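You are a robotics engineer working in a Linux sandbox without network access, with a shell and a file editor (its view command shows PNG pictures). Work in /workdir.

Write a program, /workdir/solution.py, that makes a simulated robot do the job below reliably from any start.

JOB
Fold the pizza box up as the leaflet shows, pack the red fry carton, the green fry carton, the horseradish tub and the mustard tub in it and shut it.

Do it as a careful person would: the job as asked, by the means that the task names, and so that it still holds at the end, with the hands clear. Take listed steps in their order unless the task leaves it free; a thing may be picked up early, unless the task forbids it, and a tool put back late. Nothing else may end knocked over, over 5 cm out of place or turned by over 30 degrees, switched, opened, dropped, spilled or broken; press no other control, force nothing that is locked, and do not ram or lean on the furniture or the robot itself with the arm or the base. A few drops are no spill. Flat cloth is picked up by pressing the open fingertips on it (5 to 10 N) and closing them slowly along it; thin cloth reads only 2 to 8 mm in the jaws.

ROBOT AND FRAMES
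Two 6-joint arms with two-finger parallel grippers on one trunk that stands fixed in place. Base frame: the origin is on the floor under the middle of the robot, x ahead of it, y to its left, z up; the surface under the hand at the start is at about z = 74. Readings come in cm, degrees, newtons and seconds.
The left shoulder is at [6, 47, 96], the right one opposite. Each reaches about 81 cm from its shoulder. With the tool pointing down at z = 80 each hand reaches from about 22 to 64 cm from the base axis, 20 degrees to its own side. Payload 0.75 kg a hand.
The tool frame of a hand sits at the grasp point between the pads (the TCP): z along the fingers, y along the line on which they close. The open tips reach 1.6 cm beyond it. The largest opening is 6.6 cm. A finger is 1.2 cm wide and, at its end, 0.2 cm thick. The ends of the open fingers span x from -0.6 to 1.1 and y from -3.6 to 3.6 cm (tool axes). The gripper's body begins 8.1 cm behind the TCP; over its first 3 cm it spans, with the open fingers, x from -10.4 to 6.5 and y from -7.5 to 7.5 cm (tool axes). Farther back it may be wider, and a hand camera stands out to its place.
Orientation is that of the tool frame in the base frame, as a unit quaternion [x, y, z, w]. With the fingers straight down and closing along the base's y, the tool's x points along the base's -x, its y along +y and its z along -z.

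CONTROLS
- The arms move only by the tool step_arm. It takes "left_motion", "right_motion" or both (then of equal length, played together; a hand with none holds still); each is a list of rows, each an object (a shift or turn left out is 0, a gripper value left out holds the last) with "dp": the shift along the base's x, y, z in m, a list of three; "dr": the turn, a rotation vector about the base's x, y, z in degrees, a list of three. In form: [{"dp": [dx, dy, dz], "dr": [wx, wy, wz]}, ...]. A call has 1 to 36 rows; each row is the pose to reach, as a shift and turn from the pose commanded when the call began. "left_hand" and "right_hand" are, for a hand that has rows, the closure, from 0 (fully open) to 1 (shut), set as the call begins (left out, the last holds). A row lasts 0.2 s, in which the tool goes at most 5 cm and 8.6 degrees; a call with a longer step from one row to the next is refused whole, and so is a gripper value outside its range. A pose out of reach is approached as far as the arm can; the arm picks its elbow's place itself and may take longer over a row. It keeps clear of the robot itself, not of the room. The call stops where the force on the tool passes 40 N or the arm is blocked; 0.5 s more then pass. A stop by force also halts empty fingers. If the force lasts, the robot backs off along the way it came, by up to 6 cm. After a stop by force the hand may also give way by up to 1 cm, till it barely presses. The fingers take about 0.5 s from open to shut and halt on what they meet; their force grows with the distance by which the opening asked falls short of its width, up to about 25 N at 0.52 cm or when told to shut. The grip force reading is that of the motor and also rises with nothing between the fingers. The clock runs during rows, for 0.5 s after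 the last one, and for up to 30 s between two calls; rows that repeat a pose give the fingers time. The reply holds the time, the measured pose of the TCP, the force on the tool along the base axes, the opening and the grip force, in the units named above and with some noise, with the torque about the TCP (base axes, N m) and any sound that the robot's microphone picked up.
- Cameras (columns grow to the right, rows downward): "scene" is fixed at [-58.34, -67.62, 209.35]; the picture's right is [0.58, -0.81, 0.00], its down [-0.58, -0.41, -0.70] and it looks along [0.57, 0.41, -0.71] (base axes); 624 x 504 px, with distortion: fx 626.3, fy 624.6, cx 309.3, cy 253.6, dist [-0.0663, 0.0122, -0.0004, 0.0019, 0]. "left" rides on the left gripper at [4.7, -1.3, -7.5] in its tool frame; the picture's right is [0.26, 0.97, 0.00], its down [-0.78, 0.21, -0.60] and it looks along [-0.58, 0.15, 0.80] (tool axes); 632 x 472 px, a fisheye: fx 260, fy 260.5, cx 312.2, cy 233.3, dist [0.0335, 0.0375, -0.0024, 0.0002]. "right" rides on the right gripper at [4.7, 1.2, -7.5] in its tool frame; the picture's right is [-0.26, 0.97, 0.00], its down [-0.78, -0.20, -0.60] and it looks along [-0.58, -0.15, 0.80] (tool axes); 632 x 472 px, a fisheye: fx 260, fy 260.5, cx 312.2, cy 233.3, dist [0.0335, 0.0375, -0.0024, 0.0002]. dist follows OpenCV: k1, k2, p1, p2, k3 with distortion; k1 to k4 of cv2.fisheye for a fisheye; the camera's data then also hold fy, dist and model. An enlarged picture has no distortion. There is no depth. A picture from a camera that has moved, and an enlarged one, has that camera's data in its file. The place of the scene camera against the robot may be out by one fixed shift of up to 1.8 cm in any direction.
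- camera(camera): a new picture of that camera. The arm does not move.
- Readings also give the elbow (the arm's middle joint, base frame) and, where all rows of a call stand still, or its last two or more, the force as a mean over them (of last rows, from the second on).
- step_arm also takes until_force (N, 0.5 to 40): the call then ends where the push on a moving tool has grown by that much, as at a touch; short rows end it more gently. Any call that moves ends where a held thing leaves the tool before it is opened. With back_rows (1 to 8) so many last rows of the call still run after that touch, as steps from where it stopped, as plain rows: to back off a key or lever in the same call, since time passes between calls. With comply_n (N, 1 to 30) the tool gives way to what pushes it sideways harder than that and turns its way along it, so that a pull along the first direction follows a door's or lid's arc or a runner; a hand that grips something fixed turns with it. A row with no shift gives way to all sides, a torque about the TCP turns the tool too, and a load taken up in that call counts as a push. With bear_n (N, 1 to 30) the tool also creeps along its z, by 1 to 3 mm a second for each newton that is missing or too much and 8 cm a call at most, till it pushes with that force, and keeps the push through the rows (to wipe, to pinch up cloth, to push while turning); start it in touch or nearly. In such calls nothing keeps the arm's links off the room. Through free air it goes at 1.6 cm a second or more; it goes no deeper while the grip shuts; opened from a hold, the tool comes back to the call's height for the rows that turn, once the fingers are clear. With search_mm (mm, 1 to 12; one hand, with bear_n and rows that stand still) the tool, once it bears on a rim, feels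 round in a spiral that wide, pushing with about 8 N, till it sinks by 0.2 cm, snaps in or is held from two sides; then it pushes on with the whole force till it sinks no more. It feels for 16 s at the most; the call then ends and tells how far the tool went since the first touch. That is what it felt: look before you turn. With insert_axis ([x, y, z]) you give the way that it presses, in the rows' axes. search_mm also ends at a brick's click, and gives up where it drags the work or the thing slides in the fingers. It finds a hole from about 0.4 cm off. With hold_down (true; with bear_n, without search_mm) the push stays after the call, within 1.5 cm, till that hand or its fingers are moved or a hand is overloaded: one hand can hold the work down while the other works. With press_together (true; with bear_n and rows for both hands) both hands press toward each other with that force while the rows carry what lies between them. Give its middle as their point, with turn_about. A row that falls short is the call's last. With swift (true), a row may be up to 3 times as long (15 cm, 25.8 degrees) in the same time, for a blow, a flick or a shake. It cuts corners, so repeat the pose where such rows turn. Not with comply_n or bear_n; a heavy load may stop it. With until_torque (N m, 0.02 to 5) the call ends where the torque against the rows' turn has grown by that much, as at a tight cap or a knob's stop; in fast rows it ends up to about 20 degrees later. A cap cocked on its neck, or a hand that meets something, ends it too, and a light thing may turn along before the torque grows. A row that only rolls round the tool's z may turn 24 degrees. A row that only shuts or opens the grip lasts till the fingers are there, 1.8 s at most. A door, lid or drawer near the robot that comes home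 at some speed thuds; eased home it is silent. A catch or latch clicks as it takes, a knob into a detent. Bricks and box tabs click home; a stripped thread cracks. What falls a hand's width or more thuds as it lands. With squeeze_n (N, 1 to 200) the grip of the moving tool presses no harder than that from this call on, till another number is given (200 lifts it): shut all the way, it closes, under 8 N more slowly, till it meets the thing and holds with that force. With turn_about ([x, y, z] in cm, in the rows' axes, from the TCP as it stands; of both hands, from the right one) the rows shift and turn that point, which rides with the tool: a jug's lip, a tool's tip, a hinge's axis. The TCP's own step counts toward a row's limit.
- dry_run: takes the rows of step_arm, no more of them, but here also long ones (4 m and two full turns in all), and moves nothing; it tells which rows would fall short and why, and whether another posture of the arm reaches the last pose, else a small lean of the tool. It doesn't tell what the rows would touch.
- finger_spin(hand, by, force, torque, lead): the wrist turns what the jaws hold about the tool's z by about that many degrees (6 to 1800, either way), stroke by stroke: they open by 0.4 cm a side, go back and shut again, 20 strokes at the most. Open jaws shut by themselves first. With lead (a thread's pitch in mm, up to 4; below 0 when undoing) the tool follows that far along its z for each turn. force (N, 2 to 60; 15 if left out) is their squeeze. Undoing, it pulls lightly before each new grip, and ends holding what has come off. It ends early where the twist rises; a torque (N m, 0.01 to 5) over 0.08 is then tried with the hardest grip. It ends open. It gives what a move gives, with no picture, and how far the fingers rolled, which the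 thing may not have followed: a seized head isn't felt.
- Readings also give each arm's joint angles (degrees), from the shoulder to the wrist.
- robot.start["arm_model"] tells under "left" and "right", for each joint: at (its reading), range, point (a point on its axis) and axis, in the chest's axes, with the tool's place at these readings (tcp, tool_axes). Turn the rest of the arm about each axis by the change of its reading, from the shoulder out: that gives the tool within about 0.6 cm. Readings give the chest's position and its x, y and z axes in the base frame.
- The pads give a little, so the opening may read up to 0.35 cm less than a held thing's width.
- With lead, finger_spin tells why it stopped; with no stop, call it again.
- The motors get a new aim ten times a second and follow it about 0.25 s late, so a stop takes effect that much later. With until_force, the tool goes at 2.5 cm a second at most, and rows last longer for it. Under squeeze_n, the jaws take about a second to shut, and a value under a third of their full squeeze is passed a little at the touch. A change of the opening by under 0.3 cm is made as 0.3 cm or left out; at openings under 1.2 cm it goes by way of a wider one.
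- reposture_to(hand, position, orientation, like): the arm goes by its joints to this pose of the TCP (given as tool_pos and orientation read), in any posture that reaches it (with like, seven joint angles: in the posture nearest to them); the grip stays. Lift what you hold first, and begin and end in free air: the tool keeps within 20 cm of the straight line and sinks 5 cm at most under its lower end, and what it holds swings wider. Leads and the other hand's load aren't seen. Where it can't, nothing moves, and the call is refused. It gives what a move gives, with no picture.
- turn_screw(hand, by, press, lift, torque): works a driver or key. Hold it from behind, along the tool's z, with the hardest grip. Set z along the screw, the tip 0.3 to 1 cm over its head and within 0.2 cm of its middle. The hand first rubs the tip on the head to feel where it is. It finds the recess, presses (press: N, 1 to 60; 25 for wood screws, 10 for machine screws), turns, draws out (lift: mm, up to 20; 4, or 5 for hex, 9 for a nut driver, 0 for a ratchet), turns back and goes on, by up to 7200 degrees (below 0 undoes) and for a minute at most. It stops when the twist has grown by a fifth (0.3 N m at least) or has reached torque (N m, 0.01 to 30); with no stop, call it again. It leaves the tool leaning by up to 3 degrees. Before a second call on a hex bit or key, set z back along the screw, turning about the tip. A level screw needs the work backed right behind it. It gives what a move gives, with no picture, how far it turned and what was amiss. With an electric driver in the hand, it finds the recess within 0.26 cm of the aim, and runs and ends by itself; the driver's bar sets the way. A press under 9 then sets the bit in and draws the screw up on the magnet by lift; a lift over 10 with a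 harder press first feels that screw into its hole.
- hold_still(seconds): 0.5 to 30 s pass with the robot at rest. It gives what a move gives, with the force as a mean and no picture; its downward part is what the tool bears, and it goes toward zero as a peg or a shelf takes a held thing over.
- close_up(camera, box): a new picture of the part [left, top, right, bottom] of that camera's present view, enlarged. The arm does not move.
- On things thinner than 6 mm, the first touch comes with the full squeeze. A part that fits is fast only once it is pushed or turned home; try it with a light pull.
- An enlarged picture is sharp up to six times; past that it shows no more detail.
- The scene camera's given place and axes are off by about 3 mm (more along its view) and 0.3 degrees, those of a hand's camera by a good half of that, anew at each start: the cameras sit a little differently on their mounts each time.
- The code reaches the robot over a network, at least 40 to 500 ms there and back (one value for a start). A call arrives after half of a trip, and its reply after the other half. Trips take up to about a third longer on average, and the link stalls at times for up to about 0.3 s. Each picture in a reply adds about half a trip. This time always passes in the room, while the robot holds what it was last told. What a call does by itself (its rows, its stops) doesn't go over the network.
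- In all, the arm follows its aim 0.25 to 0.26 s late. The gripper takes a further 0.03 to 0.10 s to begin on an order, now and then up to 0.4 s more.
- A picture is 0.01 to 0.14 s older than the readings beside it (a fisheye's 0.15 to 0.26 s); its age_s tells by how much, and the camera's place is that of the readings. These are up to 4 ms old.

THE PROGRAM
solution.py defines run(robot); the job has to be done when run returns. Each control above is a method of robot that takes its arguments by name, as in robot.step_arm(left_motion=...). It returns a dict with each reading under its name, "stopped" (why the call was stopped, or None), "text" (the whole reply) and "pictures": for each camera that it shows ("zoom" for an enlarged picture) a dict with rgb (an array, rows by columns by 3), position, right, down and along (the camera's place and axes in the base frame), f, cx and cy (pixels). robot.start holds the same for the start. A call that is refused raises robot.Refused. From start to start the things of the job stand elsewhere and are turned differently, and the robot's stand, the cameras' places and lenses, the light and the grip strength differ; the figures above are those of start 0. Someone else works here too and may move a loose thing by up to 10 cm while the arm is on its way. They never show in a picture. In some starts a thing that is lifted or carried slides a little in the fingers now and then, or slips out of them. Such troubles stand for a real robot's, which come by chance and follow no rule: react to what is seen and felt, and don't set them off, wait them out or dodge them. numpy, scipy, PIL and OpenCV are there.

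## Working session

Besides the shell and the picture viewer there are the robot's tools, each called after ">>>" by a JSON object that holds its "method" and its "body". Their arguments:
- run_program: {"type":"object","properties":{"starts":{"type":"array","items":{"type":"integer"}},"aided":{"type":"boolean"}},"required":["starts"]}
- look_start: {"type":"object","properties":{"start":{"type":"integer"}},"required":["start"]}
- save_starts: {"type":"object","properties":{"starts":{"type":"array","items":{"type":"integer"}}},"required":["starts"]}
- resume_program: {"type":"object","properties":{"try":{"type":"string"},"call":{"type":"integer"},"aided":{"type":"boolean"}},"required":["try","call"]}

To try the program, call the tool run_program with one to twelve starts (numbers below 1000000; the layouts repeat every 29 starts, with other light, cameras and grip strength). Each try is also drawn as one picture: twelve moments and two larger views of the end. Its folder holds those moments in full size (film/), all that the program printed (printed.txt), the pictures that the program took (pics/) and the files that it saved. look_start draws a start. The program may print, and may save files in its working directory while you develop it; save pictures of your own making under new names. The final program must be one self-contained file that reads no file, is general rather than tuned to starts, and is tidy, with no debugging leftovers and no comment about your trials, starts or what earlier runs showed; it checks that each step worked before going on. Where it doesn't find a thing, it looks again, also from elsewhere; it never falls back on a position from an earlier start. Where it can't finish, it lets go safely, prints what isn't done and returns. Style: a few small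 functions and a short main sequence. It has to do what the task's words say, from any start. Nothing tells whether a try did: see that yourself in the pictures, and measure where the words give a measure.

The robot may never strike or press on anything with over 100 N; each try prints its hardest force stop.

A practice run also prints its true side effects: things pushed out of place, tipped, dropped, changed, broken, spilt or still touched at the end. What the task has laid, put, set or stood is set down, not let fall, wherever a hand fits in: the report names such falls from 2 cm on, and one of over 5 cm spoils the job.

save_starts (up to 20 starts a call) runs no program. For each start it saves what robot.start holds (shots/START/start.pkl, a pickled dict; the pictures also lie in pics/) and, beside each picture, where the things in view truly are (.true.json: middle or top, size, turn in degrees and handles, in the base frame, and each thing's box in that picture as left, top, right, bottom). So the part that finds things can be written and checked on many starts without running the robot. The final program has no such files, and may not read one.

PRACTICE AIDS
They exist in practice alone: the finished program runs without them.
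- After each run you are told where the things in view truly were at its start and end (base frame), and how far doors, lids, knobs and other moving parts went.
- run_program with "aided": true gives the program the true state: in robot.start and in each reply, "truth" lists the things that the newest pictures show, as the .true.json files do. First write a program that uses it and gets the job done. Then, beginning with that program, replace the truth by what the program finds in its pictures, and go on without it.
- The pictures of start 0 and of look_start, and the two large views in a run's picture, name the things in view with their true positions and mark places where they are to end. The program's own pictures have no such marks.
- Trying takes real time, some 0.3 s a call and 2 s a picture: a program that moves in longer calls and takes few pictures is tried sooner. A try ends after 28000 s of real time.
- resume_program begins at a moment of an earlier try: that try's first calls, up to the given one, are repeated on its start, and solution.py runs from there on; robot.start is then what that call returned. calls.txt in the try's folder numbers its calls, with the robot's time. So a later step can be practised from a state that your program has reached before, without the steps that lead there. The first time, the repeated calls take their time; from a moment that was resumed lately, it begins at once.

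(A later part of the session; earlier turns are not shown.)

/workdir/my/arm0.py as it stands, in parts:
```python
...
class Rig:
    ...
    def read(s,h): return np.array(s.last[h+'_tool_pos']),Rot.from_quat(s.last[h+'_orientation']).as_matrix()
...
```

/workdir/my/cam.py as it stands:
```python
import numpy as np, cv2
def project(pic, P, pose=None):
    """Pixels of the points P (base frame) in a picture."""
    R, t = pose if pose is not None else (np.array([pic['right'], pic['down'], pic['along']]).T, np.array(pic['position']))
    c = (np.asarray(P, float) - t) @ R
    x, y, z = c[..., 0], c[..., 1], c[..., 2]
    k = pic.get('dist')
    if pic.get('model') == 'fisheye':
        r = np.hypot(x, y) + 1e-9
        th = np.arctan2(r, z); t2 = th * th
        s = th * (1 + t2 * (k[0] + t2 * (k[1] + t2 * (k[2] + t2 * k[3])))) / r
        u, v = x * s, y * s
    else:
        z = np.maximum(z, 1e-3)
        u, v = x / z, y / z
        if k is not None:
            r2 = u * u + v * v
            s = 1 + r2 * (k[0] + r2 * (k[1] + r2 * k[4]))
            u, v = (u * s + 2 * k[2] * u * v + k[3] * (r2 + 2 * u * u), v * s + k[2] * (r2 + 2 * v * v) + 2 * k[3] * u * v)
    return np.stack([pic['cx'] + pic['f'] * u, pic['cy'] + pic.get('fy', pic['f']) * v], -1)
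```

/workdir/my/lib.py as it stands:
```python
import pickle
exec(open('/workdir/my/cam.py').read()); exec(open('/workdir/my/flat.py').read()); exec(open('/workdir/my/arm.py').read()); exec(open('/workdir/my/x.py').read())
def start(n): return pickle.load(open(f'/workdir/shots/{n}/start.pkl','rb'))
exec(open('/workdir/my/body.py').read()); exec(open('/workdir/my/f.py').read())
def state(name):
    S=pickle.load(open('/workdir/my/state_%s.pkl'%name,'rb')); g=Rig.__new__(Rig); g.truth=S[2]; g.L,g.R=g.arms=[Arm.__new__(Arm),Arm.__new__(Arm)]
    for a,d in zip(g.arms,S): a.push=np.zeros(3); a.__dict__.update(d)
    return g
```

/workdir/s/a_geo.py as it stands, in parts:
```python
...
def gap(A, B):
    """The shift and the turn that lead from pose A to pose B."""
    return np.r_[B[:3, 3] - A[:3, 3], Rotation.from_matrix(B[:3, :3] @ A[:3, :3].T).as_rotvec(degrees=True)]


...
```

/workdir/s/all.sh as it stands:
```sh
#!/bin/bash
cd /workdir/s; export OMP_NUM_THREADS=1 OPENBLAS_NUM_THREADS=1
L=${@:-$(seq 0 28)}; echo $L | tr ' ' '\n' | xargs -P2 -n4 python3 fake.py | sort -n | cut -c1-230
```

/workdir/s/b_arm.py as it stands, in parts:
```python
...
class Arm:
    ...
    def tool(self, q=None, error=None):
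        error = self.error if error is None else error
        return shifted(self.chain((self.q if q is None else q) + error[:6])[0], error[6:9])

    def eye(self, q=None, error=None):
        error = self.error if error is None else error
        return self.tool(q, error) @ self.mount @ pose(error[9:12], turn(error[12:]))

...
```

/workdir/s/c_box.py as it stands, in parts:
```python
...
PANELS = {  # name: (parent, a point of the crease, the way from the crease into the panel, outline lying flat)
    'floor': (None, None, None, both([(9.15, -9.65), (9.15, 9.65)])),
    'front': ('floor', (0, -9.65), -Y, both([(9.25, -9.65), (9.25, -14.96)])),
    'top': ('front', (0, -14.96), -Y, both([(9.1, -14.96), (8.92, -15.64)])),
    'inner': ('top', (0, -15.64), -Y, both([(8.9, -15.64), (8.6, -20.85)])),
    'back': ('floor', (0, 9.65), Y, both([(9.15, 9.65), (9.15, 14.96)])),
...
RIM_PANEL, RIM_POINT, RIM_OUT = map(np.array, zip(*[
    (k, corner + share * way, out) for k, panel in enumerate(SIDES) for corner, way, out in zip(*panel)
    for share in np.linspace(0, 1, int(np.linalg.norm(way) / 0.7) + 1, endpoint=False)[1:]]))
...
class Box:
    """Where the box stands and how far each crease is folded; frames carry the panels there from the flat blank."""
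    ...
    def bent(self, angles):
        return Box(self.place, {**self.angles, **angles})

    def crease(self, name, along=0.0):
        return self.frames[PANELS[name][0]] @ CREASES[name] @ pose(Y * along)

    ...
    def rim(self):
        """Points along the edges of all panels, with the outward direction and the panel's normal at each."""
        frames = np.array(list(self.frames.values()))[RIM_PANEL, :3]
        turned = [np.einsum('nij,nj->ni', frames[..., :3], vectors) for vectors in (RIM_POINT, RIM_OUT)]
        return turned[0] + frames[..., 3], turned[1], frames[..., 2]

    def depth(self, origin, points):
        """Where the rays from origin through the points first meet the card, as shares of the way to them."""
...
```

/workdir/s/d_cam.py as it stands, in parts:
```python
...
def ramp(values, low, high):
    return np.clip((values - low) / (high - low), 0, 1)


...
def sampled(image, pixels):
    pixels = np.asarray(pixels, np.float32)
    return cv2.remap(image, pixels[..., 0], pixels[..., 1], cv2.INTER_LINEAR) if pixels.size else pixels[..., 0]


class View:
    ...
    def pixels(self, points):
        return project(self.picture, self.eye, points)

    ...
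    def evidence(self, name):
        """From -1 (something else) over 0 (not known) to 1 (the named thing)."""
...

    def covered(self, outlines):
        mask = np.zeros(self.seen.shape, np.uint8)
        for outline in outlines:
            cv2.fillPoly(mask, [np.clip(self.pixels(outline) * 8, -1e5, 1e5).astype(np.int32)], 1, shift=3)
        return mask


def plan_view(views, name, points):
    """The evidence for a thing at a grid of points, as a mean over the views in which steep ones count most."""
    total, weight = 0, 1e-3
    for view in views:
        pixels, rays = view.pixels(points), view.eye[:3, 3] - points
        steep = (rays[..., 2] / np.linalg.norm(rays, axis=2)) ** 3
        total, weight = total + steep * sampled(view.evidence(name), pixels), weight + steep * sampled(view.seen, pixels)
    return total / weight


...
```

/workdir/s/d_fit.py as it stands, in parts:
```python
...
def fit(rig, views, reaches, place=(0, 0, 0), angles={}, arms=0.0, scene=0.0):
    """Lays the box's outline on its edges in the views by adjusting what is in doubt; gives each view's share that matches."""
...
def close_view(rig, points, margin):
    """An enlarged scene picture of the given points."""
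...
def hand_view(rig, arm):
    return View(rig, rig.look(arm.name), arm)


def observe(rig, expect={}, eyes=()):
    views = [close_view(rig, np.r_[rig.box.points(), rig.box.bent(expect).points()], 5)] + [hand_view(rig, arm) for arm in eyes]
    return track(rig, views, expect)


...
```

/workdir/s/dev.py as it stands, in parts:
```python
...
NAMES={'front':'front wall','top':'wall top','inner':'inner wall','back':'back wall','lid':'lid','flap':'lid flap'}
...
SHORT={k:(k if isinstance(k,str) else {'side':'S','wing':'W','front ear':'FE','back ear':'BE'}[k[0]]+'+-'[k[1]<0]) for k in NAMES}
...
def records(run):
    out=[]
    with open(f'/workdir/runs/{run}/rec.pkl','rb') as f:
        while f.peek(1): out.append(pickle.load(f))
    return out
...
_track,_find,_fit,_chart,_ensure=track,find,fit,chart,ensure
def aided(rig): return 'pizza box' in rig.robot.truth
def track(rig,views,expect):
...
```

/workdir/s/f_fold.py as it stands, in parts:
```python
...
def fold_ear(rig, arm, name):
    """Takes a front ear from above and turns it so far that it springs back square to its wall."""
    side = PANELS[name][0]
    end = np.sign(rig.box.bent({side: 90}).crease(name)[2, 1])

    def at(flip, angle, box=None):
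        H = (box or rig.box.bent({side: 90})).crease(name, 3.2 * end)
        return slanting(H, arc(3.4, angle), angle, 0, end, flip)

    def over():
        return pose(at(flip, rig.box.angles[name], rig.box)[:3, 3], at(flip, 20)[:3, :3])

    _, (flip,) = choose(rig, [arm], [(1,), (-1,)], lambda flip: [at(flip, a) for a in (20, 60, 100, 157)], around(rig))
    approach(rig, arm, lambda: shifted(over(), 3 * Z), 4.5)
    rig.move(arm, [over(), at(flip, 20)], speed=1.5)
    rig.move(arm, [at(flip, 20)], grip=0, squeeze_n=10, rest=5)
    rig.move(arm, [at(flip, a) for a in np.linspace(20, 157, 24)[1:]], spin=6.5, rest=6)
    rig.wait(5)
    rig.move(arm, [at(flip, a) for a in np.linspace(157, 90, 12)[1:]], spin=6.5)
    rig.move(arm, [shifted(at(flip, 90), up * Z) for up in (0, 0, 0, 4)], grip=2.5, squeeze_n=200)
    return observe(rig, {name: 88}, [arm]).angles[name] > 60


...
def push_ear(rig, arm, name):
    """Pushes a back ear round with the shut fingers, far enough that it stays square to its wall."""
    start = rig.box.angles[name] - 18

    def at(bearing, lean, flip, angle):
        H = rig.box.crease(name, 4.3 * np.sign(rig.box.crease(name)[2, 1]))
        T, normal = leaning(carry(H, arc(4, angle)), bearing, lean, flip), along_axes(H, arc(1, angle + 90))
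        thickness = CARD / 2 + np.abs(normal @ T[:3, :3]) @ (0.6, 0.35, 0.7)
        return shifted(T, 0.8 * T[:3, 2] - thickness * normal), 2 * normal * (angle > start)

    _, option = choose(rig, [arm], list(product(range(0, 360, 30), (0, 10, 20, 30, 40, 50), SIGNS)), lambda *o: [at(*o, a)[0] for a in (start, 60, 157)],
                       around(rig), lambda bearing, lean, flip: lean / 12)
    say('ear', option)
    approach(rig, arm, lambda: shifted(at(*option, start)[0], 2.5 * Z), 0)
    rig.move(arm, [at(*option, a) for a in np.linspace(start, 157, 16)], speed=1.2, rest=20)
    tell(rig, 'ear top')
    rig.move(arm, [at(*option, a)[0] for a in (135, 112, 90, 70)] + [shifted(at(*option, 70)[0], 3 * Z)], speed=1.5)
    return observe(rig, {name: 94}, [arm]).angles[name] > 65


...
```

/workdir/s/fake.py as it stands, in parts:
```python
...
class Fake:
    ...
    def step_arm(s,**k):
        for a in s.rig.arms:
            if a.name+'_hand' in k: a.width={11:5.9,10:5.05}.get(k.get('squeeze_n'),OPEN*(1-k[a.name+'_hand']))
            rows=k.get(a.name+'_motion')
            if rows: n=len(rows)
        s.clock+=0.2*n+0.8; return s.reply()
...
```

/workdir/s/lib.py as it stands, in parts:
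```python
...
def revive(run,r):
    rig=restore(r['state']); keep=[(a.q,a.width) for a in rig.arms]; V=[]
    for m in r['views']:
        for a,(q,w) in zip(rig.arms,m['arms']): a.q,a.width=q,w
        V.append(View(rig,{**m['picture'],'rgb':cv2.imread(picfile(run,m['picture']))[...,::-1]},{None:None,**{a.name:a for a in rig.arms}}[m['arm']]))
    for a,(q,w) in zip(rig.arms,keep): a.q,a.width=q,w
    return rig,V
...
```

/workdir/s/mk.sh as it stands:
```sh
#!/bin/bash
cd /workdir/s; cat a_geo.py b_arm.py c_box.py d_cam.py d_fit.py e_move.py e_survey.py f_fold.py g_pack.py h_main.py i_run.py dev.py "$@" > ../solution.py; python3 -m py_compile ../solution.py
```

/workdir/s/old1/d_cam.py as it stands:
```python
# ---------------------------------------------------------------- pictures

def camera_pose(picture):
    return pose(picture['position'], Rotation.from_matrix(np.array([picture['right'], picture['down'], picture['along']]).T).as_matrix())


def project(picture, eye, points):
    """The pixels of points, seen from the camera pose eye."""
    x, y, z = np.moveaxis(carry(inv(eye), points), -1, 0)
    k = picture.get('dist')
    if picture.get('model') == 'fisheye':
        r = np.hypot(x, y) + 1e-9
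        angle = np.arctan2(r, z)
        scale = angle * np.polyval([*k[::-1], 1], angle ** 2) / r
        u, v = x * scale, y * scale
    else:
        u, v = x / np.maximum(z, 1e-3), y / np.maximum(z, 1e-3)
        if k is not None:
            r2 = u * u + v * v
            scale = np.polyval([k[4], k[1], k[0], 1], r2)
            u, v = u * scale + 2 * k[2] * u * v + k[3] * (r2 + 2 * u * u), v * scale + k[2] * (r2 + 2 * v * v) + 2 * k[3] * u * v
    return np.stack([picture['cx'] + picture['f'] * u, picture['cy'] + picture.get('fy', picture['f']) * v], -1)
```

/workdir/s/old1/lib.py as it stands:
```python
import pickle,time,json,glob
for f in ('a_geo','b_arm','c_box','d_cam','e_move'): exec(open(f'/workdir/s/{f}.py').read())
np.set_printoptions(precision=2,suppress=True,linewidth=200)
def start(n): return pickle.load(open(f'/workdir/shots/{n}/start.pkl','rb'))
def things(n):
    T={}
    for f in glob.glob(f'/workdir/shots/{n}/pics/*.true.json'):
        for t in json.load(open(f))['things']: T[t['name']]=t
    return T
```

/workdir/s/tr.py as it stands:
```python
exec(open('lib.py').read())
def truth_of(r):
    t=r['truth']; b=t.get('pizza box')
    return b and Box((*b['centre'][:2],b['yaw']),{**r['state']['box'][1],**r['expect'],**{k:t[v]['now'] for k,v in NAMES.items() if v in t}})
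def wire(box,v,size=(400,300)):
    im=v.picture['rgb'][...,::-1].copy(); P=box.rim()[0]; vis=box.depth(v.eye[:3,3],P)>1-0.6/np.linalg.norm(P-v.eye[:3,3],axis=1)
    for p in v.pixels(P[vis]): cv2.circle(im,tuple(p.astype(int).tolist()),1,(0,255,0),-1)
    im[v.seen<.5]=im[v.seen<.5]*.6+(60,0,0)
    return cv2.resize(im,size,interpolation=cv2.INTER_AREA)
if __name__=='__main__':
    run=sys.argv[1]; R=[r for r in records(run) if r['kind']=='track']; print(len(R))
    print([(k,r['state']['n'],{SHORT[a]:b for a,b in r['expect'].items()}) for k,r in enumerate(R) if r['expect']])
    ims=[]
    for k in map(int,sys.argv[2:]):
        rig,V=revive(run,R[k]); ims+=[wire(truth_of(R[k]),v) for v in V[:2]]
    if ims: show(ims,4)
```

View /workdir/my/a.png

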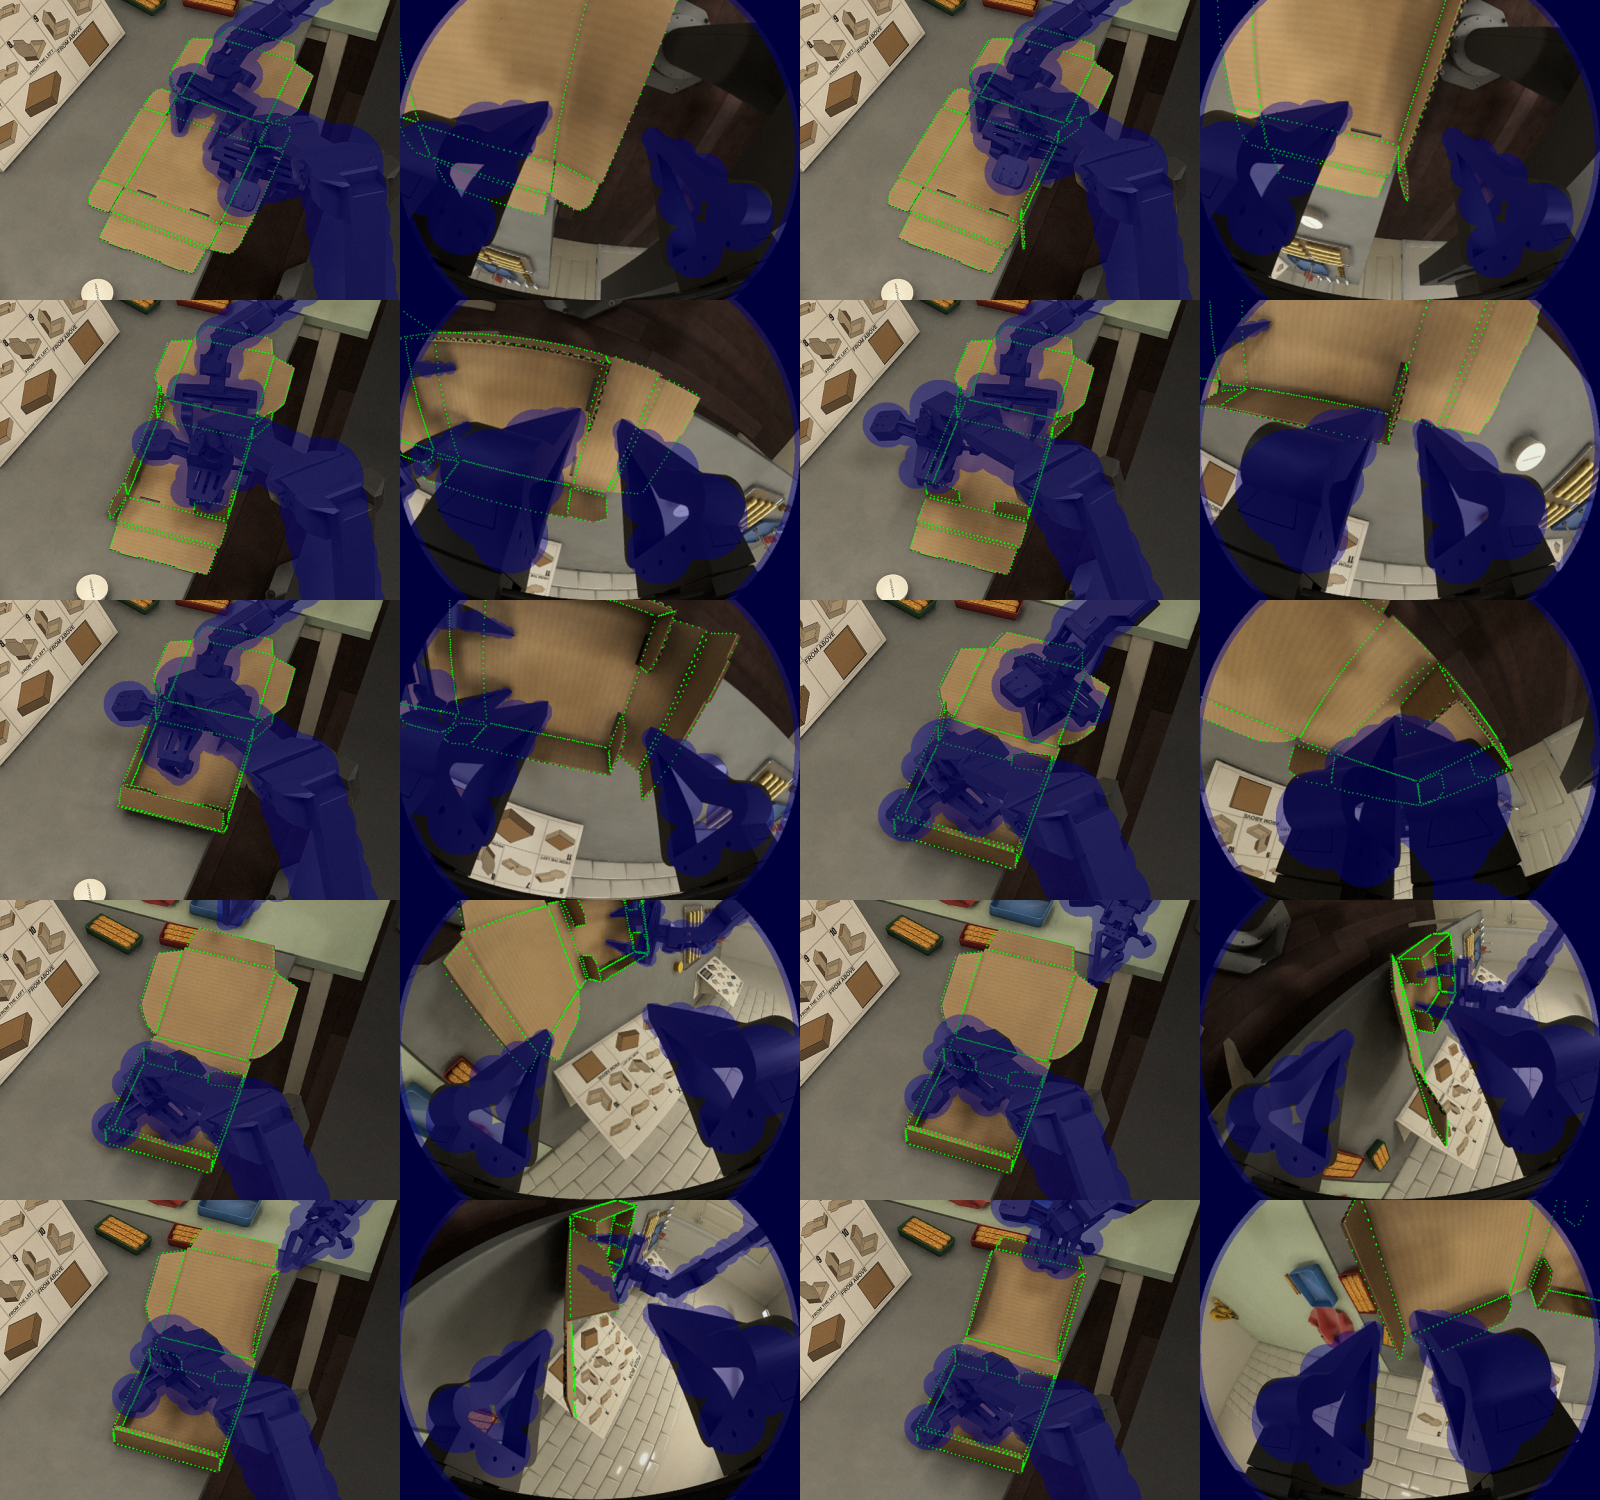

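```bash
cd /workdir/s; cat /tmp/all.txt; python3 - <<'E'
d=open('d_fit.py').read()
a=d.index('def observe')
d=d[:a]+'''def support(box, view, moved):
    """How well a view bears out the box: by the edges of the moved panels, and by the card within its outline."""
    points, outward, normals = box.rim()
    card = (view.covered([view.pixels(points[RIM_PANEL == k]) for k in range(len(PANELS))]) * view.evidence('box')[::2, ::2]).sum()
    origin, own = view.eye[:3, 3], np.isin(RIM_PANEL, moved)
    points, across = points[own], np.cross(np.cross(outward, normals)[own], points[own] - origin)
    distance = np.linalg.norm(points - origin, axis=1)
    lines = view.pixels(points[:, None] + (across / np.linalg.norm(across, axis=1)[:, None])[:, None] * np.linspace(-0.45, 0.45, 10)[:, None])
    light = sampled(view.light, lines)
    visible = (box.depth(origin, points) > 1 - 0.5 / distance) & (sampled(view.seen, lines).min(1) > 0.9)
    edges = ramp(np.abs(light[:, 3:] - light[:, :-3]).max(1), 0.1, 0.35) - 0.5
    return edges[visible].sum() + card * (np.linalg.norm(box.floor[:3, 3] - origin) / view.picture['f']) ** 2


def scan(rig, views, name):
    """Tries a crease at all angles, in case it is far from where it is thought to be."""
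    thought = rig.box.angles[name]
    moved = [k for k, (A, B) in enumerate(zip(rig.box.frames.values(), rig.box.bent({name: thought + 9}).frames.values())) if not np.allclose(A, B)]
    angles = [thought + step for step in range(-140, 141, 4) if (-45 if 'ear' in name else -5) < thought + step < 115 or not step]
    scores = [sum(support(rig.box.bent({name: angle}), view, moved) for view in views) - min(5, abs(angle - thought) / 4) for angle in angles]
    rig.box = rig.box.bent({name: angles[np.argmax(scores)]})
    return abs(rig.box.angles[name] - thought) > 9


def match(rig, views, changed, doubt=1.0):
    """Fits the box's place and creases, and the hands' errors in their present postures; gives the share of the outline that matches."""
    for view in views:
        if view.arm:
            view.arm.error = view.arm.learnt
    angles = {name: 7 if name in changed else 3 * (angle != 0) for name, angle in rig.box.angles.items()}
    return fit(rig, views, (2.5 * doubt, 1.5, 0.8, 0.4), doubt * np.array([1, 1, 3]), angles, arms=0.35).max()


def track(rig, views, expect):
    rig.box = rig.box.bent(expect)
    share = match(rig, views, expect)
    if any([scan(rig, views, name) for name in expect]):
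        share = match(rig, views, expect)
    return share


def observe(rig, expect={}, eyes=()):
    views = [close_view(rig, np.r_[rig.box.points(), rig.box.bent(expect).points()], 5)] + [hand_view(rig, arm) for arm in eyes]
    track(rig, views, expect)
    return rig.box


'''
open('d_fit.py','w').write(d)
c=open('d_cam.py').read()
a=c.index('    def covered'); b=c.index('def plan_view')
c=c[:a]+'''    def covered(self, outlines):
        """The pixels within any of the outlines, at half size."""
        mask = np.zeros(self.seen[::2, ::2].shape, np.uint8)
        for outline in outlines:
            cv2.fillPoly(mask, [np.clip(outline * 4, -1e5, 1e5).astype(np.int32)], 1, shift=3)
        return mask


'''+c[b:]
open('d_cam.py','w').write(c)
E
cat > ev.py <<'E'
__name__='m'; exec(open('/workdir/s/tr.py').read())
EXP={'top':{'top':3,'inner':14}}
def replay(run,verbose=True,stop=None):
    R=[r for r in records(run) if r['kind']=='track']; mine=None; prev=None; out=[]; worst=[]
    for k,r in enumerate(R):
        t=truth_of(r)
        if not t or t.floor[2,3]<0 or r['truth']['pizza box']['centre'][2]<73: break
        rig,V=revive(run,r); e=dict(r['expect'])
        for a in rig.arms: a.learnt=getattr(a,'learnt',a.error)
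        if mine is not None:
            place=mine.place if np.allclose(rig.box.place,prev.place,atol=1e-6) else rig.box.place
            rig.box=Box(place,{n:(v if abs(v-prev.angles[n])>1e-6 else mine.angles[n]) for n,v in rig.box.angles.items()})
        if set(e)=={'top'}: e={'inner':14*(e['top']>0)}
        if e.get('front')==50: e={'front':47,'top':39,'inner':16}
        for n in list(e):
            if n[0]=='side' and e[n]>50: e.update({('front ear',n[1]):-20,('back ear',n[1]):-20})
        t0=time.time(); share=_track(rig,V,e); mine=rig.box; prev=t
        d=mine.place-t.place; d[2]=(d[2]+180)%360-180
        bad=[f"{SHORT[n]} {v:.0f}/{t.angles[n]:.0f}" for n,v in mine.angles.items() if NAMES[n] in r['truth'] and abs(v-t.angles[n])>5]
        hand=[gap(a.tool(a.q,a.learnt),a.tool())[:3] for a in rig.arms if any(v.arm is a for v in V)]
        out.append((*d,share))
        if verbose and (bad or np.abs(d/(0.5,0.5,2)).max()>1 or share<.5 or verbose>1): print(k,{SHORT[a]:b for a,b in e.items()} or '',d,'%.2f'%share,*bad,*(hand if verbose>1 else []))
        if k==stop: return rig,V,t
    out=np.array(out); print(run,len(out),'mean',out.mean(0),'sd',out.std(0),'minshare %.2f'%out[:,3].min())
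if sys.argv[1:]:
    for run in sys.argv[1:]: replay(run)
E
export OMP_NUM_THREADS=1 OPENBLAS_NUM_THREADS=1; time python3 ev.py 075_start13 075_start6
```

```text
Traceback (most recent call last):
  File "/workdir/s/ev.py", line 26, in <module>
    for run in sys.argv[1:]: replay(run)
                             ~~~~~~^^^^^
  File "/workdir/s/ev.py", line 17, in replay
    t0=time.time(); share=_track(rig,V,e); mine=rig.box; prev=t
                          ~~~~~~^^^^^^^^^
  File "d_fit", line 116, in track
  File "d_fit", line 111, in match
TypeError: fit() takes from 3 to 4 positional arguments but 5 were given

real	0m1.253s
user	0m0.612s
sys	0m0.227s
```

```bash
cd /workdir/s; sed -i 's/doubt \* np.array(\[1, 1, 3\]), angles, arms/doubt * np.array([1, 1, 3]), angles=angles, arms/' d_fit.py; export OMP_NUM_THREADS=1 OPENBLAS_NUM_THREADS=1; time python3 ev.py 075_start13 075_start6;  cat /tmp/all.txt
```

```text
Traceback (most recent call last):
  File "/workdir/s/ev.py", line 26, in <module>
    for run in sys.argv[1:]: replay(run)
                             ~~~~~~^^^^^
  File "/workdir/s/ev.py", line 17, in replay
    t0=time.time(); share=_track(rig,V,e); mine=rig.box; prev=t
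                          ~~~~~~^^^^^^^^^
  File "d_fit", line 116, in track
  File "d_fit", line 111, in match
  File "dev", line 95, in fit
  File "dev", line 68, in aided
AttributeError: 'NoneType' object has no attribute 'truth'

real	0m1.373s
user	0m0.757s
sys	0m0.248s
```

```bash
cd /workdir/s; sed -i "s/^def aided(rig): return 'pizza box' in rig.robot.truth/def aided(rig): return rig.robot is not None and 'pizza box' in rig.robot.truth/" dev.py; export OMP_NUM_THREADS=1 OPENBLAS_NUM_THREADS=1; time python3 ev.py 075_start13 075_start6;  cat /tmp/all.txt
```

```text
8 {'S+': 86, 'FE+': -20, 'BE+': -20} [-0.05  0.03 -0.34] 0.90 BE+ -20/-26
13 {'S-': 86, 'FE-': -20, 'BE-': -20} [-0.04  0.03 -0.35] 0.86 BE- -19/-10
15 {'FE+': 88} [-0.02  0.03 -0.31] 0.89 FE+ -0/90
16  [-0.    0.05 -0.35] 0.89 FE+ -1/90
17 {'FE-': 88} [-0.01  0.05 -0.21] 0.89 FE+ -1/90
18  [ 0.02 -0.01 -0.11] 0.92 FE+ -1/90
19 {'inner': 14} [-0.04  0.01 -0.19] 0.93 FE+ -1/90
20 {'front': 47, 'top': 39, 'inner': 16} [-0.04  0.01 -0.16] 0.85 inner 23/17 FE+ 0/90
21  [-0.04  0.03 -0.17] 0.83 inner 23/17 FE+ 1/90
25  [-0.03  0.06 -0.62] 0.91 S+ 84/91
26  [-0.03  0.06 -0.61] 0.92 S+ 84/91
27 {'BE+': 94} [-0.04  0.05 -0.6 ] 0.93 S+ 85/90 BE+ 94/100
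28  [-0.03  0.05 -0.67] 0.93 S+ 84/90 BE+ 94/100
29 {'BE-': 94} [-0.01  0.05 -0.69] 0.92 S+ 84/90 BE+ 94/100
30  [ 0.    0.05 -0.71] 0.93 S+ 84/90 BE+ 94/100
31 {'flap': 23} [-0.06  0.06 -0.6 ] 0.93 S+ 84/90 BE+ 94/100
32 {'back': 34, 'lid': -1, 'flap': 23} [-0.02  0.08 -0.59] 0.88 S+ 84/90 BE+ 94/100
33  [-0.07  0.13 -0.53] 0.88 S+ 85/90 BE+ 94/100
34 {'W+': 70, 'flap': 0} [ 0.03  0.04 -0.21] 0.89 S+ 83/90 BE+ 94/100
35  [ 0.04  0.03 -0.17] 0.90 S+ 84/90 BE+ 94/100
36 {'W+': 98} [-0.03  0.1  -0.21] 0.91 S+ 85/90 BE+ 94/100
37  [-0.04  0.12 -0.2 ] 0.91 S+ 85/90 BE+ 94/100
38 {'W-': 70, 'flap': 0} [-0.01  0.13 -0.03] 0.92 S+ 85/90 BE+ 94/100
39  [ 0.01  0.04 -0.04] 0.91 S+ 85/90 BE+ 94/100
40 {'W-': 98} [ 0.01  0.08 -0.64] 0.91 S+ 85/90 BE+ 94/100
41  [ 0.01  0.07 -0.61] 0.87 S+ 84/90 BE+ 94/100
42 {'flap': 63} [-0.07  0.08 -0.12] 0.84 S+ 84/90 BE+ 94/100
43  [-0.02  0.06 -0.2 ] 0.87 S+ 84/90 BE+ 94/100
44  [-0.09  0.09 -0.4 ] 0.89 BE+ 94/100
45  [-0.08  0.1  -0.34] 0.89 top 74/80 BE+ 94/100
46  [-0.09  0.06 -0.32] 0.88 top 73/80 FE+ 84/90 BE+ 94/100
075_start13 47 mean [-0.02  0.04 -0.33  0.9 ] sd [0.03 0.04 0.25 0.02] minshare 0.83
26 {'BE+': 94} [-0.01 -0.11  0.47] 0.92 BE+ 95/100
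27  [ 0.   -0.1   0.47] 0.92 BE+ 95/100
28 {'BE-': 94} [ 0.   -0.1   0.51] 0.91 BE+ 95/100
33  [-0.07 -0.07 -0.22] 0.92 FE+ 84/90
34 {'flap': 23} [-0.06 -0.01 -0.12] 0.92 FE+ 83/90 BE+ 95/100
35 {'back': 34, 'lid': -1, 'flap': 23} [-0.07  0.   -0.23] 0.94 FE+ 82/90 BE+ 95/100
36  [-0.08 -0.06 -0.11] 0.95 BE+ 95/100
37 {'W+': 70, 'flap': 0} [-0.02 -0.07 -0.17] 0.94 BE+ 95/100
38  [-0.03 -0.06 -0.19] 0.95 BE+ 95/100
39 {'W+': 98} [-0.05 -0.07  0.  ] 0.94 BE+ 95/100
40  [-0.07 -0.03 -0.04] 0.95 BE+ 95/100
41 {'W-': 70, 'flap': 0} [-0.03 -0.01 -0.46] 0.95 BE+ 95/100
42  [-0.02 -0.01 -0.52] 0.96 BE+ 95/100
43 {'W-': 98} [-0.05 -0.02  0.38] 0.95 BE+ 95/100
44  [-0.05  0.02  0.48] 0.96 BE+ 95/100
45 {'W-': 98} [-0.07 -0.03  0.31] 0.95 BE+ 95/100
46  [-0.07 -0.02  0.3 ] 0.96 BE+ 95/100
47 {'W-': 98} [ 0.02 -0.04  0.24] 0.96 BE+ 95/100
075_start6 48 mean [-0.04 -0.05  0.11  0.92] sd [0.03 0.04 0.33 0.02] minshare 0.86
0 edge 22.5 FAILED ('wing', 1) did not come right [('run', 8), ('fold_lid', 35)] ["-- 115 fold_wing ('wing', 1)"] ['red24', 'gre15'] cpu 17
1 edge 27.5 FAILED ('wing', 1) did not come right [('run', 8), ('fold_lid', 35)] ["-- 108 fold_wing ('wing', 1)"] ['red8'] cpu 14
2 edge 18.5 FAILED ('wing', 1) did not come right [('run', 8), ('fold_lid', 35)] ["-- 114 fold_wing ('wing', 1)"] ['red34', 'gre4'] cpu 12
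3 edge 23.5 FAILED ('wing', 1) did not come right [('run', 8), ('fold_lid', 35)] ["-- 108 fold_wing ('wing', 1)"] ['red23'] cpu 11
4 edge 22.5 FAILED ('wing', 1) did not come right [('run', 8), ('fold_lid', 35)] ["-- 102 fold_wing ('wing', 1)"] [] cpu 15
5 edge 27.5 FAILED ('wing', 1) did not come right [('run', 8), ('fold_lid', 35)] ["-- 108 fold_wing ('wing', 1)"] ['hor4'] cpu 12
6 edge 22.5 FAILED ('wing', 1) did not come right [('run', 8), ('fold_lid', 35)] ["-- 109 fold_wing ('wing', 1)"] ['red22'] cpu 13
7 edge 27.5 FAILED ('wing', 1) did not come right [('run', 8), ('fold_lid', 35)] ["-- 108 fold_wing ('wing', 1)"] ['red3'] cpu 13
8 edge 27.5 FAILED ('wing', -1) did not come right [('run', 8), ('fold_lid', 35)] ["-- 108 fold_wing ('wing', -1)"] ['red17'] cpu 11
9 edge 27.5 FAILED ('wing', 1) did not come right [('run', 8), ('fold_lid', 35)] ["-- 108 fold_wing ('wing', 1)"] ['red3'] cpu 11
10 edge 27.5 FAILED ('wing', 1) did not come right [('run', 8), ('fold_lid', 35)] ["-- 104 fold_wing ('wing', 1)"] [] cpu 10
11 edge 22.5 FAILED ('wing', 1) did not come right [('run', 8), ('fold_lid', 35)] ["-- 108 fold_wing ('wing', 1)"] ['red4'] cpu 12
12 edge 18.5 FAILED ('wing', 1) did not come right [('run', 8), ('fold_lid', 35)] ["-- 114 fold_wing ('wing', 1)"] ['red11', 'gre7'] cpu 12
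13 edge 32.5 FAILED ('wing', 1) did not come right [('run', 8), ('fold_lid', 35)] ["-- 108 fold_wing ('wing', 1)"] ['red12'] cpu 11
14 edge 22.5 FAILED ('wing', 1) did not come right [('run', 8), ('fold_lid', 35)] ["-- 108 fold_wing ('wing', 1)"] ['red11'] cpu 12
15 edge 27.5 FAILED ('wing', 1) did not come right [('run', 8), ('fold_lid', 35)] ["-- 110 fold_wing ('wing', 1)"] ['red1'] cpu 12
16 edge 27.5 FAILED ('wing', 1) did not come right [('run', 8), ('fold_lid', 35)] ["-- 108 fold_wing ('wing', 1)"] ['red13'] cpu 13
17 edge 27.5 FAILED ('wing', 1) did not come right [('run', 8), ('fold_lid', 35)] ["-- 102 fold_wing ('wing', 1)"] [] cpu 15
18 edge 27.5 FAILED ('wing', 1) did not come right [('run', 8), ('fold_lid', 35)] ["-- 108 fold_wing ('wing', 1)"] ['red7'] cpu 17
19 edge 32.5 FAILED ('wing', 1) did not come right [('run', 8), ('fold_lid', 35)] ["-- 116 fold_wing ('wing', 1)"] ['red6', 'hor3'] cpu 17
20 edge 28.5 FAILED ('wing', 1) did not come right [('run', 8), ('fold_lid', 35)] ["-- 108 fold_wing ('wing', 1)"] ['red7'] cpu 17
21 edge 27.5 FAILED ('wing', 1) did not come right [('run', 8), ('fold_lid', 35)] ["-- 110 fold_wing ('wing', 1)"] ['red4'] cpu 18
22 edge 22.5 FAILED ('wing', -1) did not come right [('run', 8), ('fold_lid', 35)] ["-- 118 fold_wing ('wing', -1)"] ['red13', 'gre1', 'gre30'] cpu 20
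23 edge 22.5 FAILED ('wing', 1) did not come right [('run', 8), ('fold_lid', 35)] ["-- 114 fold_wing ('wing', 1)"] ['red25', 'gre5'] cpu 18
24 edge 22.5 FAILED ('wing', 1) did not come right [('run', 8), ('fold_lid', 35)] ["-- 110 fold_wing ('wing', 1)"] ['red3'] cpu 15
25 edge 22.5 FAILED ('wing', 1) did not come right [('run', 8), ('fold_lid', 35)] ["-- 108 fold_wing ('wing', 1)"] ['red15'] cpu 15
26 edge 27.5 FAILED ('wing', 1) did not come right [('run', 8), ('fold_lid', 35)] ["-- 114 fold_wing ('wing', 1)"] ['red17', 'hor8'] cpu 11
27 edge 27.5 FAILED ('wing', 1) did not come right [('run', 8), ('fold_lid', 35)] ["-- 108 fold_wing ('wing', 1)"] ['red4'] cpu 11
28 edge 27.5 FAILED ('wing', 1) did not come right [('run', 8), ('fold_lid', 35)] ["-- 108 fold_wing ('wing', 1)"] ['red12'] cpu 15
real	3m13.397s
user	2m42.140s
sys	0m0.783s
```

```bash
cd /workdir/s; python3 - <<'E'
f=open('fake.py').read()
f=f.replace("            rows=k.get(a.name+'_motion')\n","            if k.get(a.name+'_hand')==1: a.width=max(a.width,0.7 if sys._getframe(3).f_code.co_name=='crimp' else 0.2)\n            if sys._getframe(3).f_code.co_name=='fold_ear' and a.width>5: a.width=0.2\n            rows=k.get(a.name+'_motion')\n")
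open('fake.py','w').write(f)
E
(./all.sh > /tmp/all.txt 2>&1 &); cat > t.py <<'E'
import sys; sys.argv=['x']; exec(open('ev.py').read())
D=[]
for run in ('075_start13','075_start6','075_start3','074_start1','074_start2'):
    for k,r in enumerate([r for r in records(run) if r['kind']=='track']):
        e=[n for n in r['expect'] if NAMES[n] in r['truth']]
        if not e or 'pizza box' not in r['truth']: continue
        rig,V=revive(run,r); rig.box=t=truth_of(r)
        for a in rig.arms: a.learnt=a.error
        match(rig,V,()); D.append((run,k,e,t.angles,rig.box,V))
        for name in e:
            th=rig.box.angles[name]
            moved = [k for k, (A, B) in enumerate(zip(rig.box.frames.values(), rig.box.bent({name: th + 9}).frames.values())) if not np.allclose(A, B)]
            A=np.array([th+s for s in range(-140,141,4) if (-45 if 'ear' in name else -5)<th+s<115 or not s])
            S=np.array([[(support(rig.box.bent({name:a}),v,moved),support(rig.box.bent({name:a}),v,[0][:0]+[14]*0 or [k for k in [0] ])) for v in V] for a in A])
            i=np.argmin(np.abs(A-th)); S=S-S[i]; tot=S[:,:,0].sum(1); far=np.abs(A-th)>22; j=np.flatnonzero(far)[tot[far].argmax()]
            print(run[-2:],k,SHORT[name],'true %.0f best %.0f alt %.0f margin %.1f'%(t.angles[name],A[tot.argmax()],A[j],-tot[j]),-S[j,:,0],'region',-S[j,:,1])
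E
export OMP_NUM_THREADS=1 OPENBLAS_NUM_THREADS=1; python3 t.py | sort -k3,3 -s | awk '$11<12'
```

```text
13 27 BE+ true 100 best 0 alt 0 margin -4.9 [ 0.17 -5.09] region [-0.05  0.1 ]
t6 26 BE+ true 100 best 0 alt 0 margin -5.1 [-0.   -5.08] region [-0.   -1.13]
t3 29 BE+ true 101 best -3 alt -3 margin -5.8 [-2.26 -3.55] region [0.35 0.07]
t2 24 BE+ true 100 best 100 alt -4 margin 0.4 [ 5.26 -4.86] region [ 1.41 -0.01]
13 29 BE- true 91 best 83 alt 67 margin 3.4 [-0.    3.37] region [-0.    2.12]
t6 28 BE- true 96 best 92 alt 72 margin 8.7 [-0.    8.66] region [-0.   -0.98]
t3 31 BE- true 94 best 86 alt 70 margin 10.3 [4.3  6.03] region [ 2.24 -0.42]
t2 26 BE- true 90 best 82 alt 66 margin 0.9 [-0.    0.87] region [-0.    1.75]
13 15 FE+ true 90 best -2 alt -2 margin -12.0 [-7.8  -4.22] region [-0.54 -5.05]
t6 17 FE+ true 90 best 86 alt 2 margin 1.1 [ 4.29 -3.23] region [-2.76 -4.4 ]
t3 17 FE+ true 89 best 85 alt -3 margin 4.5 [2.07 2.42] region [ 0.13 -4.64]
t1 11 FE+ true 90 best 90 alt -2 margin 5.1 [ 5.95 -0.86] region [-3.04 -6.03]
t2 11 FE+ true 89 best 85 alt 1 margin 5.2 [ 6.81 -1.65] region [ 0.88 -3.94]
t3 19 FE- true 90 best 87 alt 11 margin 11.7 [-0.   11.68] region [-0.   -2.44]
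t3 7 S+ true 10 best 13 alt 81 margin 10.1 [6.15 3.95] region [2.13 0.47]
t3 9 S+ true 25 best 29 alt 1 margin 5.0 [-0.01  5.01] region [0.33 2.34]
13 12 S- true 23 best 19 alt -1 margin 7.8 [6.31 1.45] region [0.88 1.95]
t3 40 W+ true 68 best 68 alt 44 margin 7.3 [2.4  4.85] region [-0.45  3.19]
t2 33 W+ true 99 best 99 alt 3 margin 10.5 [3.17 7.28] region [ 0.72 12.23]
t2 35 W- true 70 best 94 alt 94 margin -0.7 [-0.   -0.67] region [-0.  13.5]
t2 37 W- true 70 best 75 alt 107 margin 2.0 [-0.    1.97] region [-0.    2.83]
t2 39 W- true 70 best 76 alt 112 margin 7.5 [-0.    7.46] region [-0.    2.69]
t2 41 W- true 70 best 75 alt 111 margin 8.9 [-0.    8.91] region [-0.    3.46]
t6 34 flap true 24 best 24 alt 68 margin 8.1 [0.07 8.01] region [0.07 5.3 ]
t2 28 flap true 23 best 23 alt -1 margin 11.2 [-0.   11.21] region [-0.    8.98]
t2 31 flap true 3 best 7 alt 43 margin 7.5 [-0.    7.46] region [-0.    8.32]
t2 18 front true 49 best 42 alt 10 margin 4.9 [-47.38  52.29] region [ 7.99 11.25]
t6 21 top true 1 best 1 alt 25 margin 8.3 [1.33 6.94] region [0.77 3.66]
t3 22 top true 39 best 39 alt 99 margin 10.0 [0.3  9.66] region [ 0.   12.76]
t2 18 top true 39 best 36 alt 100 margin 8.7 [0.19 8.48] region [0.68 6.66]
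```

```bash
cd /workdir/s; python3 - <<'E'
d=open('d_fit.py').read()
a=d.index('def support'); b=d.index('def match')
d=d[:a]+'''def support(box, view, name, moved):
    """How well a view bears out a crease's angle: by the edges of the panels that it moves, and by the card within the outline."""
    points, outward, normals = box.rim()
    pixels, origin, own = view.pixels(points), view.eye[:3, 3], np.isin(RIM_PANEL, moved)
    card = (view.covered([pixels[RIM_PANEL == k] for k in range(len(PANELS))]) * view.evidence('box')[::2, ::2]).sum()
    distance = np.linalg.norm(points - origin, axis=1)
    rays = (points - origin) / distance[:, None]
    across = np.cross(np.cross(outward, normals), rays)[own]
    lines = view.pixels(points[own, None] + (across / np.linalg.norm(across, axis=1)[:, None])[:, None] * np.linspace(-0.45, 0.45, 10)[:, None])
    light = sampled(view.light, lines)
    telling = (box.depth(origin, points[own]) > 1 - 0.5 / distance[own]) & (sampled(view.seen, lines).min(1) > 0.9) \\
        & (cKDTree(rays[~own]).query(rays[own])[0] * distance[own] > 0.6)
    edges = ramp(np.abs(light[:, 3:] - light[:, :-3]).max(1), 0.1, 0.35) - 0.5
    return edges[telling].sum() + card * (np.linalg.norm(box.crease(name)[:3, 3] - origin) / view.picture['f']) ** 2 / 2


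def scan(rig, views, name):
    """Tries a crease at all angles; tells whether it was far from where it was thought to be."""
    thought = rig.box.angles[name]
    moved = [k for k, (A, B) in enumerate(zip(rig.box.frames.values(), rig.box.bent({name: thought + 9}).frames.values())) if not np.allclose(A, B)]
    angles = [thought + step for step in range(-140, 141, 4) if (-45 if 'ear' in name[0] else -5) < thought + step < 115 or not step]
    scores = [sum(support(rig.box.bent({name: angle}), view, name, moved) for view in views) - min(3, abs(angle - thought) / 4) for angle in angles]
    rig.box = rig.box.bent({name: angles[np.argmax(scores)]})
    return abs(rig.box.angles[name] - thought) > 9


'''+d[b:]
open('d_fit.py','w').write(d)
t=open('t.py').read()
t=t.replace("(support(rig.box.bent({name:a}),v,moved),support(rig.box.bent({name:a}),v,[0][:0]+[14]*0 or [k for k in [0] ]))","(support(rig.box.bent({name:a}),v,name,moved),support(rig.box.bent({name:a}),v,name,[0]))").replace("'ear' in name","'ear' in name[0]")
open('t.py','w').write(t)
E
export OMP_NUM_THREADS=1 OPENBLAS_NUM_THREADS=1; python3 t.py | sort -k3,3 -s | awk '$11<8'; cat /tmp/all.txt
```

```text
13 27 BE+ true 100 best 92 alt -4 margin 4.8 [0.5  4.27] region [-0.   -0.02]
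t6 26 BE+ true 100 best 92 alt 0 margin 2.9 [-0.    2.86] region [-0.   -0.06]
t3 29 BE+ true 101 best 97 alt -7 margin 3.6 [0.99 2.62] region [0.08 0.12]
t2 24 BE+ true 100 best 96 alt 0 margin 2.3 [1.5  0.84] region [-0.   -0.07]
13 29 BE- true 91 best 95 alt 67 margin 4.1 [-0.    4.14] region [-0. -0.]
t6 28 BE- true 96 best 100 alt 72 margin 7.3 [-0.    7.34] region [-0. -0.]
t2 26 BE- true 90 best 86 alt 66 margin 3.9 [-0.    3.85] region [-0. -0.]
13 15 FE+ true 90 best 98 alt -2 margin 0.9 [ 0.98 -0.04] region [-0.02 -0.04]
t6 17 FE+ true 90 best 98 alt -2 margin 3.6 [3.53 0.07] region [0.03 0.07]
t3 17 FE+ true 89 best 97 alt 1 margin 1.5 [ 1.53 -0.03] region [ 0.03 -0.03]
t1 11 FE+ true 90 best 98 alt -18 margin 3.9 [1.18 2.71] region [0.19 0.16]
t2 11 FE+ true 89 best 81 alt -3 margin 7.4 [7.35 0.06] region [-0.02  0.06]
t6 19 FE- true 90 best 99 alt 11 margin 4.7 [3.   1.67] region [-0.    0.67]
t3 19 FE- true 90 best 99 alt 15 margin 2.2 [-0.    2.24] region [-0.    0.74]
t1 13 FE- true 90 best 95 alt 11 margin 5.1 [3.5  1.63] region [-0.    0.63]
t3 9 S+ true 25 best 29 alt 1 margin 3.5 [-0.18  3.68] region [0.16 0.65]
13 12 S- true 23 best 19 alt -1 margin 7.9 [5.89 2.03] region [0.45 0.67]
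t1 6 S- true 5 best 5 alt 113 margin 0.3 [ 5.97 -5.68] region [ 4.03 10.68]
t2 6 S- true 2 best 2 alt 114 margin 1.3 [10.37 -9.06] region [ 3.9  10.74]
t3 40 W+ true 68 best 68 alt 44 margin 1.6 [0.02 1.57] region [0.02 0.4 ]
t2 31 W+ true 71 best 68 alt 96 margin 4.6 [-0.    4.61] region [-0.   0.9]
t2 33 W+ true 99 best 103 alt 39 margin 2.9 [0.55 2.38] region [0.05 0.64]
13 38 W- true 70 best 67 alt 103 margin 5.4 [ 8.33 -2.96] region [3.39 1.06]
t2 35 W- true 70 best 102 alt 102 margin -2.0 [-0.   -1.97] region [-0.    1.12]
t2 37 W- true 70 best 79 alt 95 margin -2.0 [-0.   -2.01] region [-0.    0.04]
t2 39 W- true 70 best 72 alt 108 margin 0.7 [-0.    0.75] region [-0.   0.1]
t2 41 W- true 70 best 71 alt 107 margin 3.9 [-0.    3.92] region [-0.    0.06]
13 34 flap true -3 best -0 alt 32 margin 1.5 [0.12 1.42] region [-0.19  0.92]
13 38 flap true -3 best -3 alt 37 margin 2.6 [-0.21  2.77] region [0.15 1.27]
13 42 flap true 65 best 65 alt 29 margin 7.9 [1.03 6.82] region [-0.57  1.33]
t6 32 flap true 0 best -4 alt 76 margin 7.0 [2.94 4.08] region [0.45 1.28]
t6 34 flap true 24 best 52 alt 52 margin -0.2 [ 0.03 -0.23] region [0.03 0.72]
t3 35 flap true 23 best 19 alt -1 margin 6.1 [3.37 2.71] region [1.17 0.52]
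t2 28 flap true 23 best 23 alt -1 margin 2.7 [-0.    2.72] region [-0.    0.56]
t2 31 flap true 3 best 43 alt 43 margin -0.7 [-0.   -0.68] region [-0.    0.67]
t2 35 flap true 3 best -5 alt 95 margin -0.3 [-0.   -0.33] region [-0.    1.67]
13 19 top true 1 best 21 alt 29 margin 2.3 [ 6.54 -4.22] region [2.26 1.55]
t6 21 top true 1 best 113 alt 113 margin -15.0 [-9.34 -5.69] region [ 7.25 11.75]
t3 21 top true 1 best 1 alt 29 margin 3.4 [ 5.88 -2.5 ] region [0.89 1.49]
t1 15 top true 1 best 5 alt 113 margin 5.9 [10.35 -4.44] region [ 6.69 11.91]
0 edge 22.5 FAILED there is no free way for the green fry carton [('run', 10), ('pack', 183), ('transfer', 51), ('carrying', 30)] ['-- 165 pack green fry carton'] ['red24', 'gre15'] cpu 31
1 edge 27.5 ok 636s 204 calls ['red8', 'mus7'] cpu 32
2 edge 18.5 ok 644s 206 calls ['red34', 'gre4'] cpu 33
3 edge 23.5 ok 650s 207 calls ['red23', 'gre12', 'hor11'] cpu 38
4 edge 22.5 ok 612s 196 calls ['gre12'] cpu 36
5 edge 27.5 ok 627s 203 calls ['hor4', 'gre12'] cpu 41
6 edge 22.5 ok 648s 206 calls ['red22', 'gre7', 'gre11'] cpu 45
7 edge 27.5 ok 646s 207 calls ['red3', 'gre7', 'gre11'] cpu 46
8 edge 27.5 ok 643s 206 calls ['red17', 'gre12'] cpu 38
9 edge 27.5 ok 632s 203 calls ['red3', 'gre8'] cpu 35
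10 edge 27.5 ok 627s 203 calls ['gre8', 'mus5'] cpu 40
11 edge 22.5 ok 639s 204 calls ['red4', 'gre12'] cpu 36
12 edge 18.5 ok 644s 205 calls ['red11', 'gre7'] cpu 35
13 edge 32.5 ok 647s 208 calls ['red12', 'gre11', 'mus4'] cpu 44
14 edge 22.5 ok 620s 198 calls ['red11'] cpu 33
15 edge 27.5 ok 642s 208 calls ['red1', 'gre12', 'mus12'] cpu 37
16 edge 27.5 ok 638s 204 calls ['red13', 'gre8'] cpu 35
17 edge 27.5 ok 625s 201 calls ['mus7', 'mus10'] cpu 31
18 edge 27.5 ok 630s 200 calls ['red7'] cpu 34
19 edge 32.5 FAILED there is no free way for the red fry carton [('run', 10), ('pack', 183), ('transfer', 51), ('carrying', 30)] ['-- 150 pack red fry carton'] ['red6', 'hor3'] cpu 20
20 edge 28.5 FAILED there is no free way for the green fry carton [('run', 10), ('pack', 183), ('transfer', 51), ('carrying', 30)] ['-- 159 pack green fry carton'] ['red7', 'gre7', 'gre12'] cpu 30
21 edge 27.5 ok 654s 213 calls ['red4', 'gre7', 'gre10', 'mus4'] cpu 43
22 edge 22.5 ok 656s 215 calls ['red13', 'gre1', 'gre30', 'mus6'] cpu 22
23 edge 22.5 ok 648s 206 calls ['red25', 'gre5'] cpu 40
24 edge 22.5 ok 641s 206 calls ['red3', 'gre8'] cpu 38
25 edge 22.5 ok 640s 204 calls ['red15', 'gre4'] cpu 49
26 edge 27.5 ok 647s 208 calls ['red17', 'hor8', 'gre4'] cpu 39
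27 edge 27.5 ok 641s 205 calls ['red4', 'gre7'] cpu 32
28 edge 27.5 ok 657s 209 calls ['red12', 'gre6', 'mus12'] cpu 52
```

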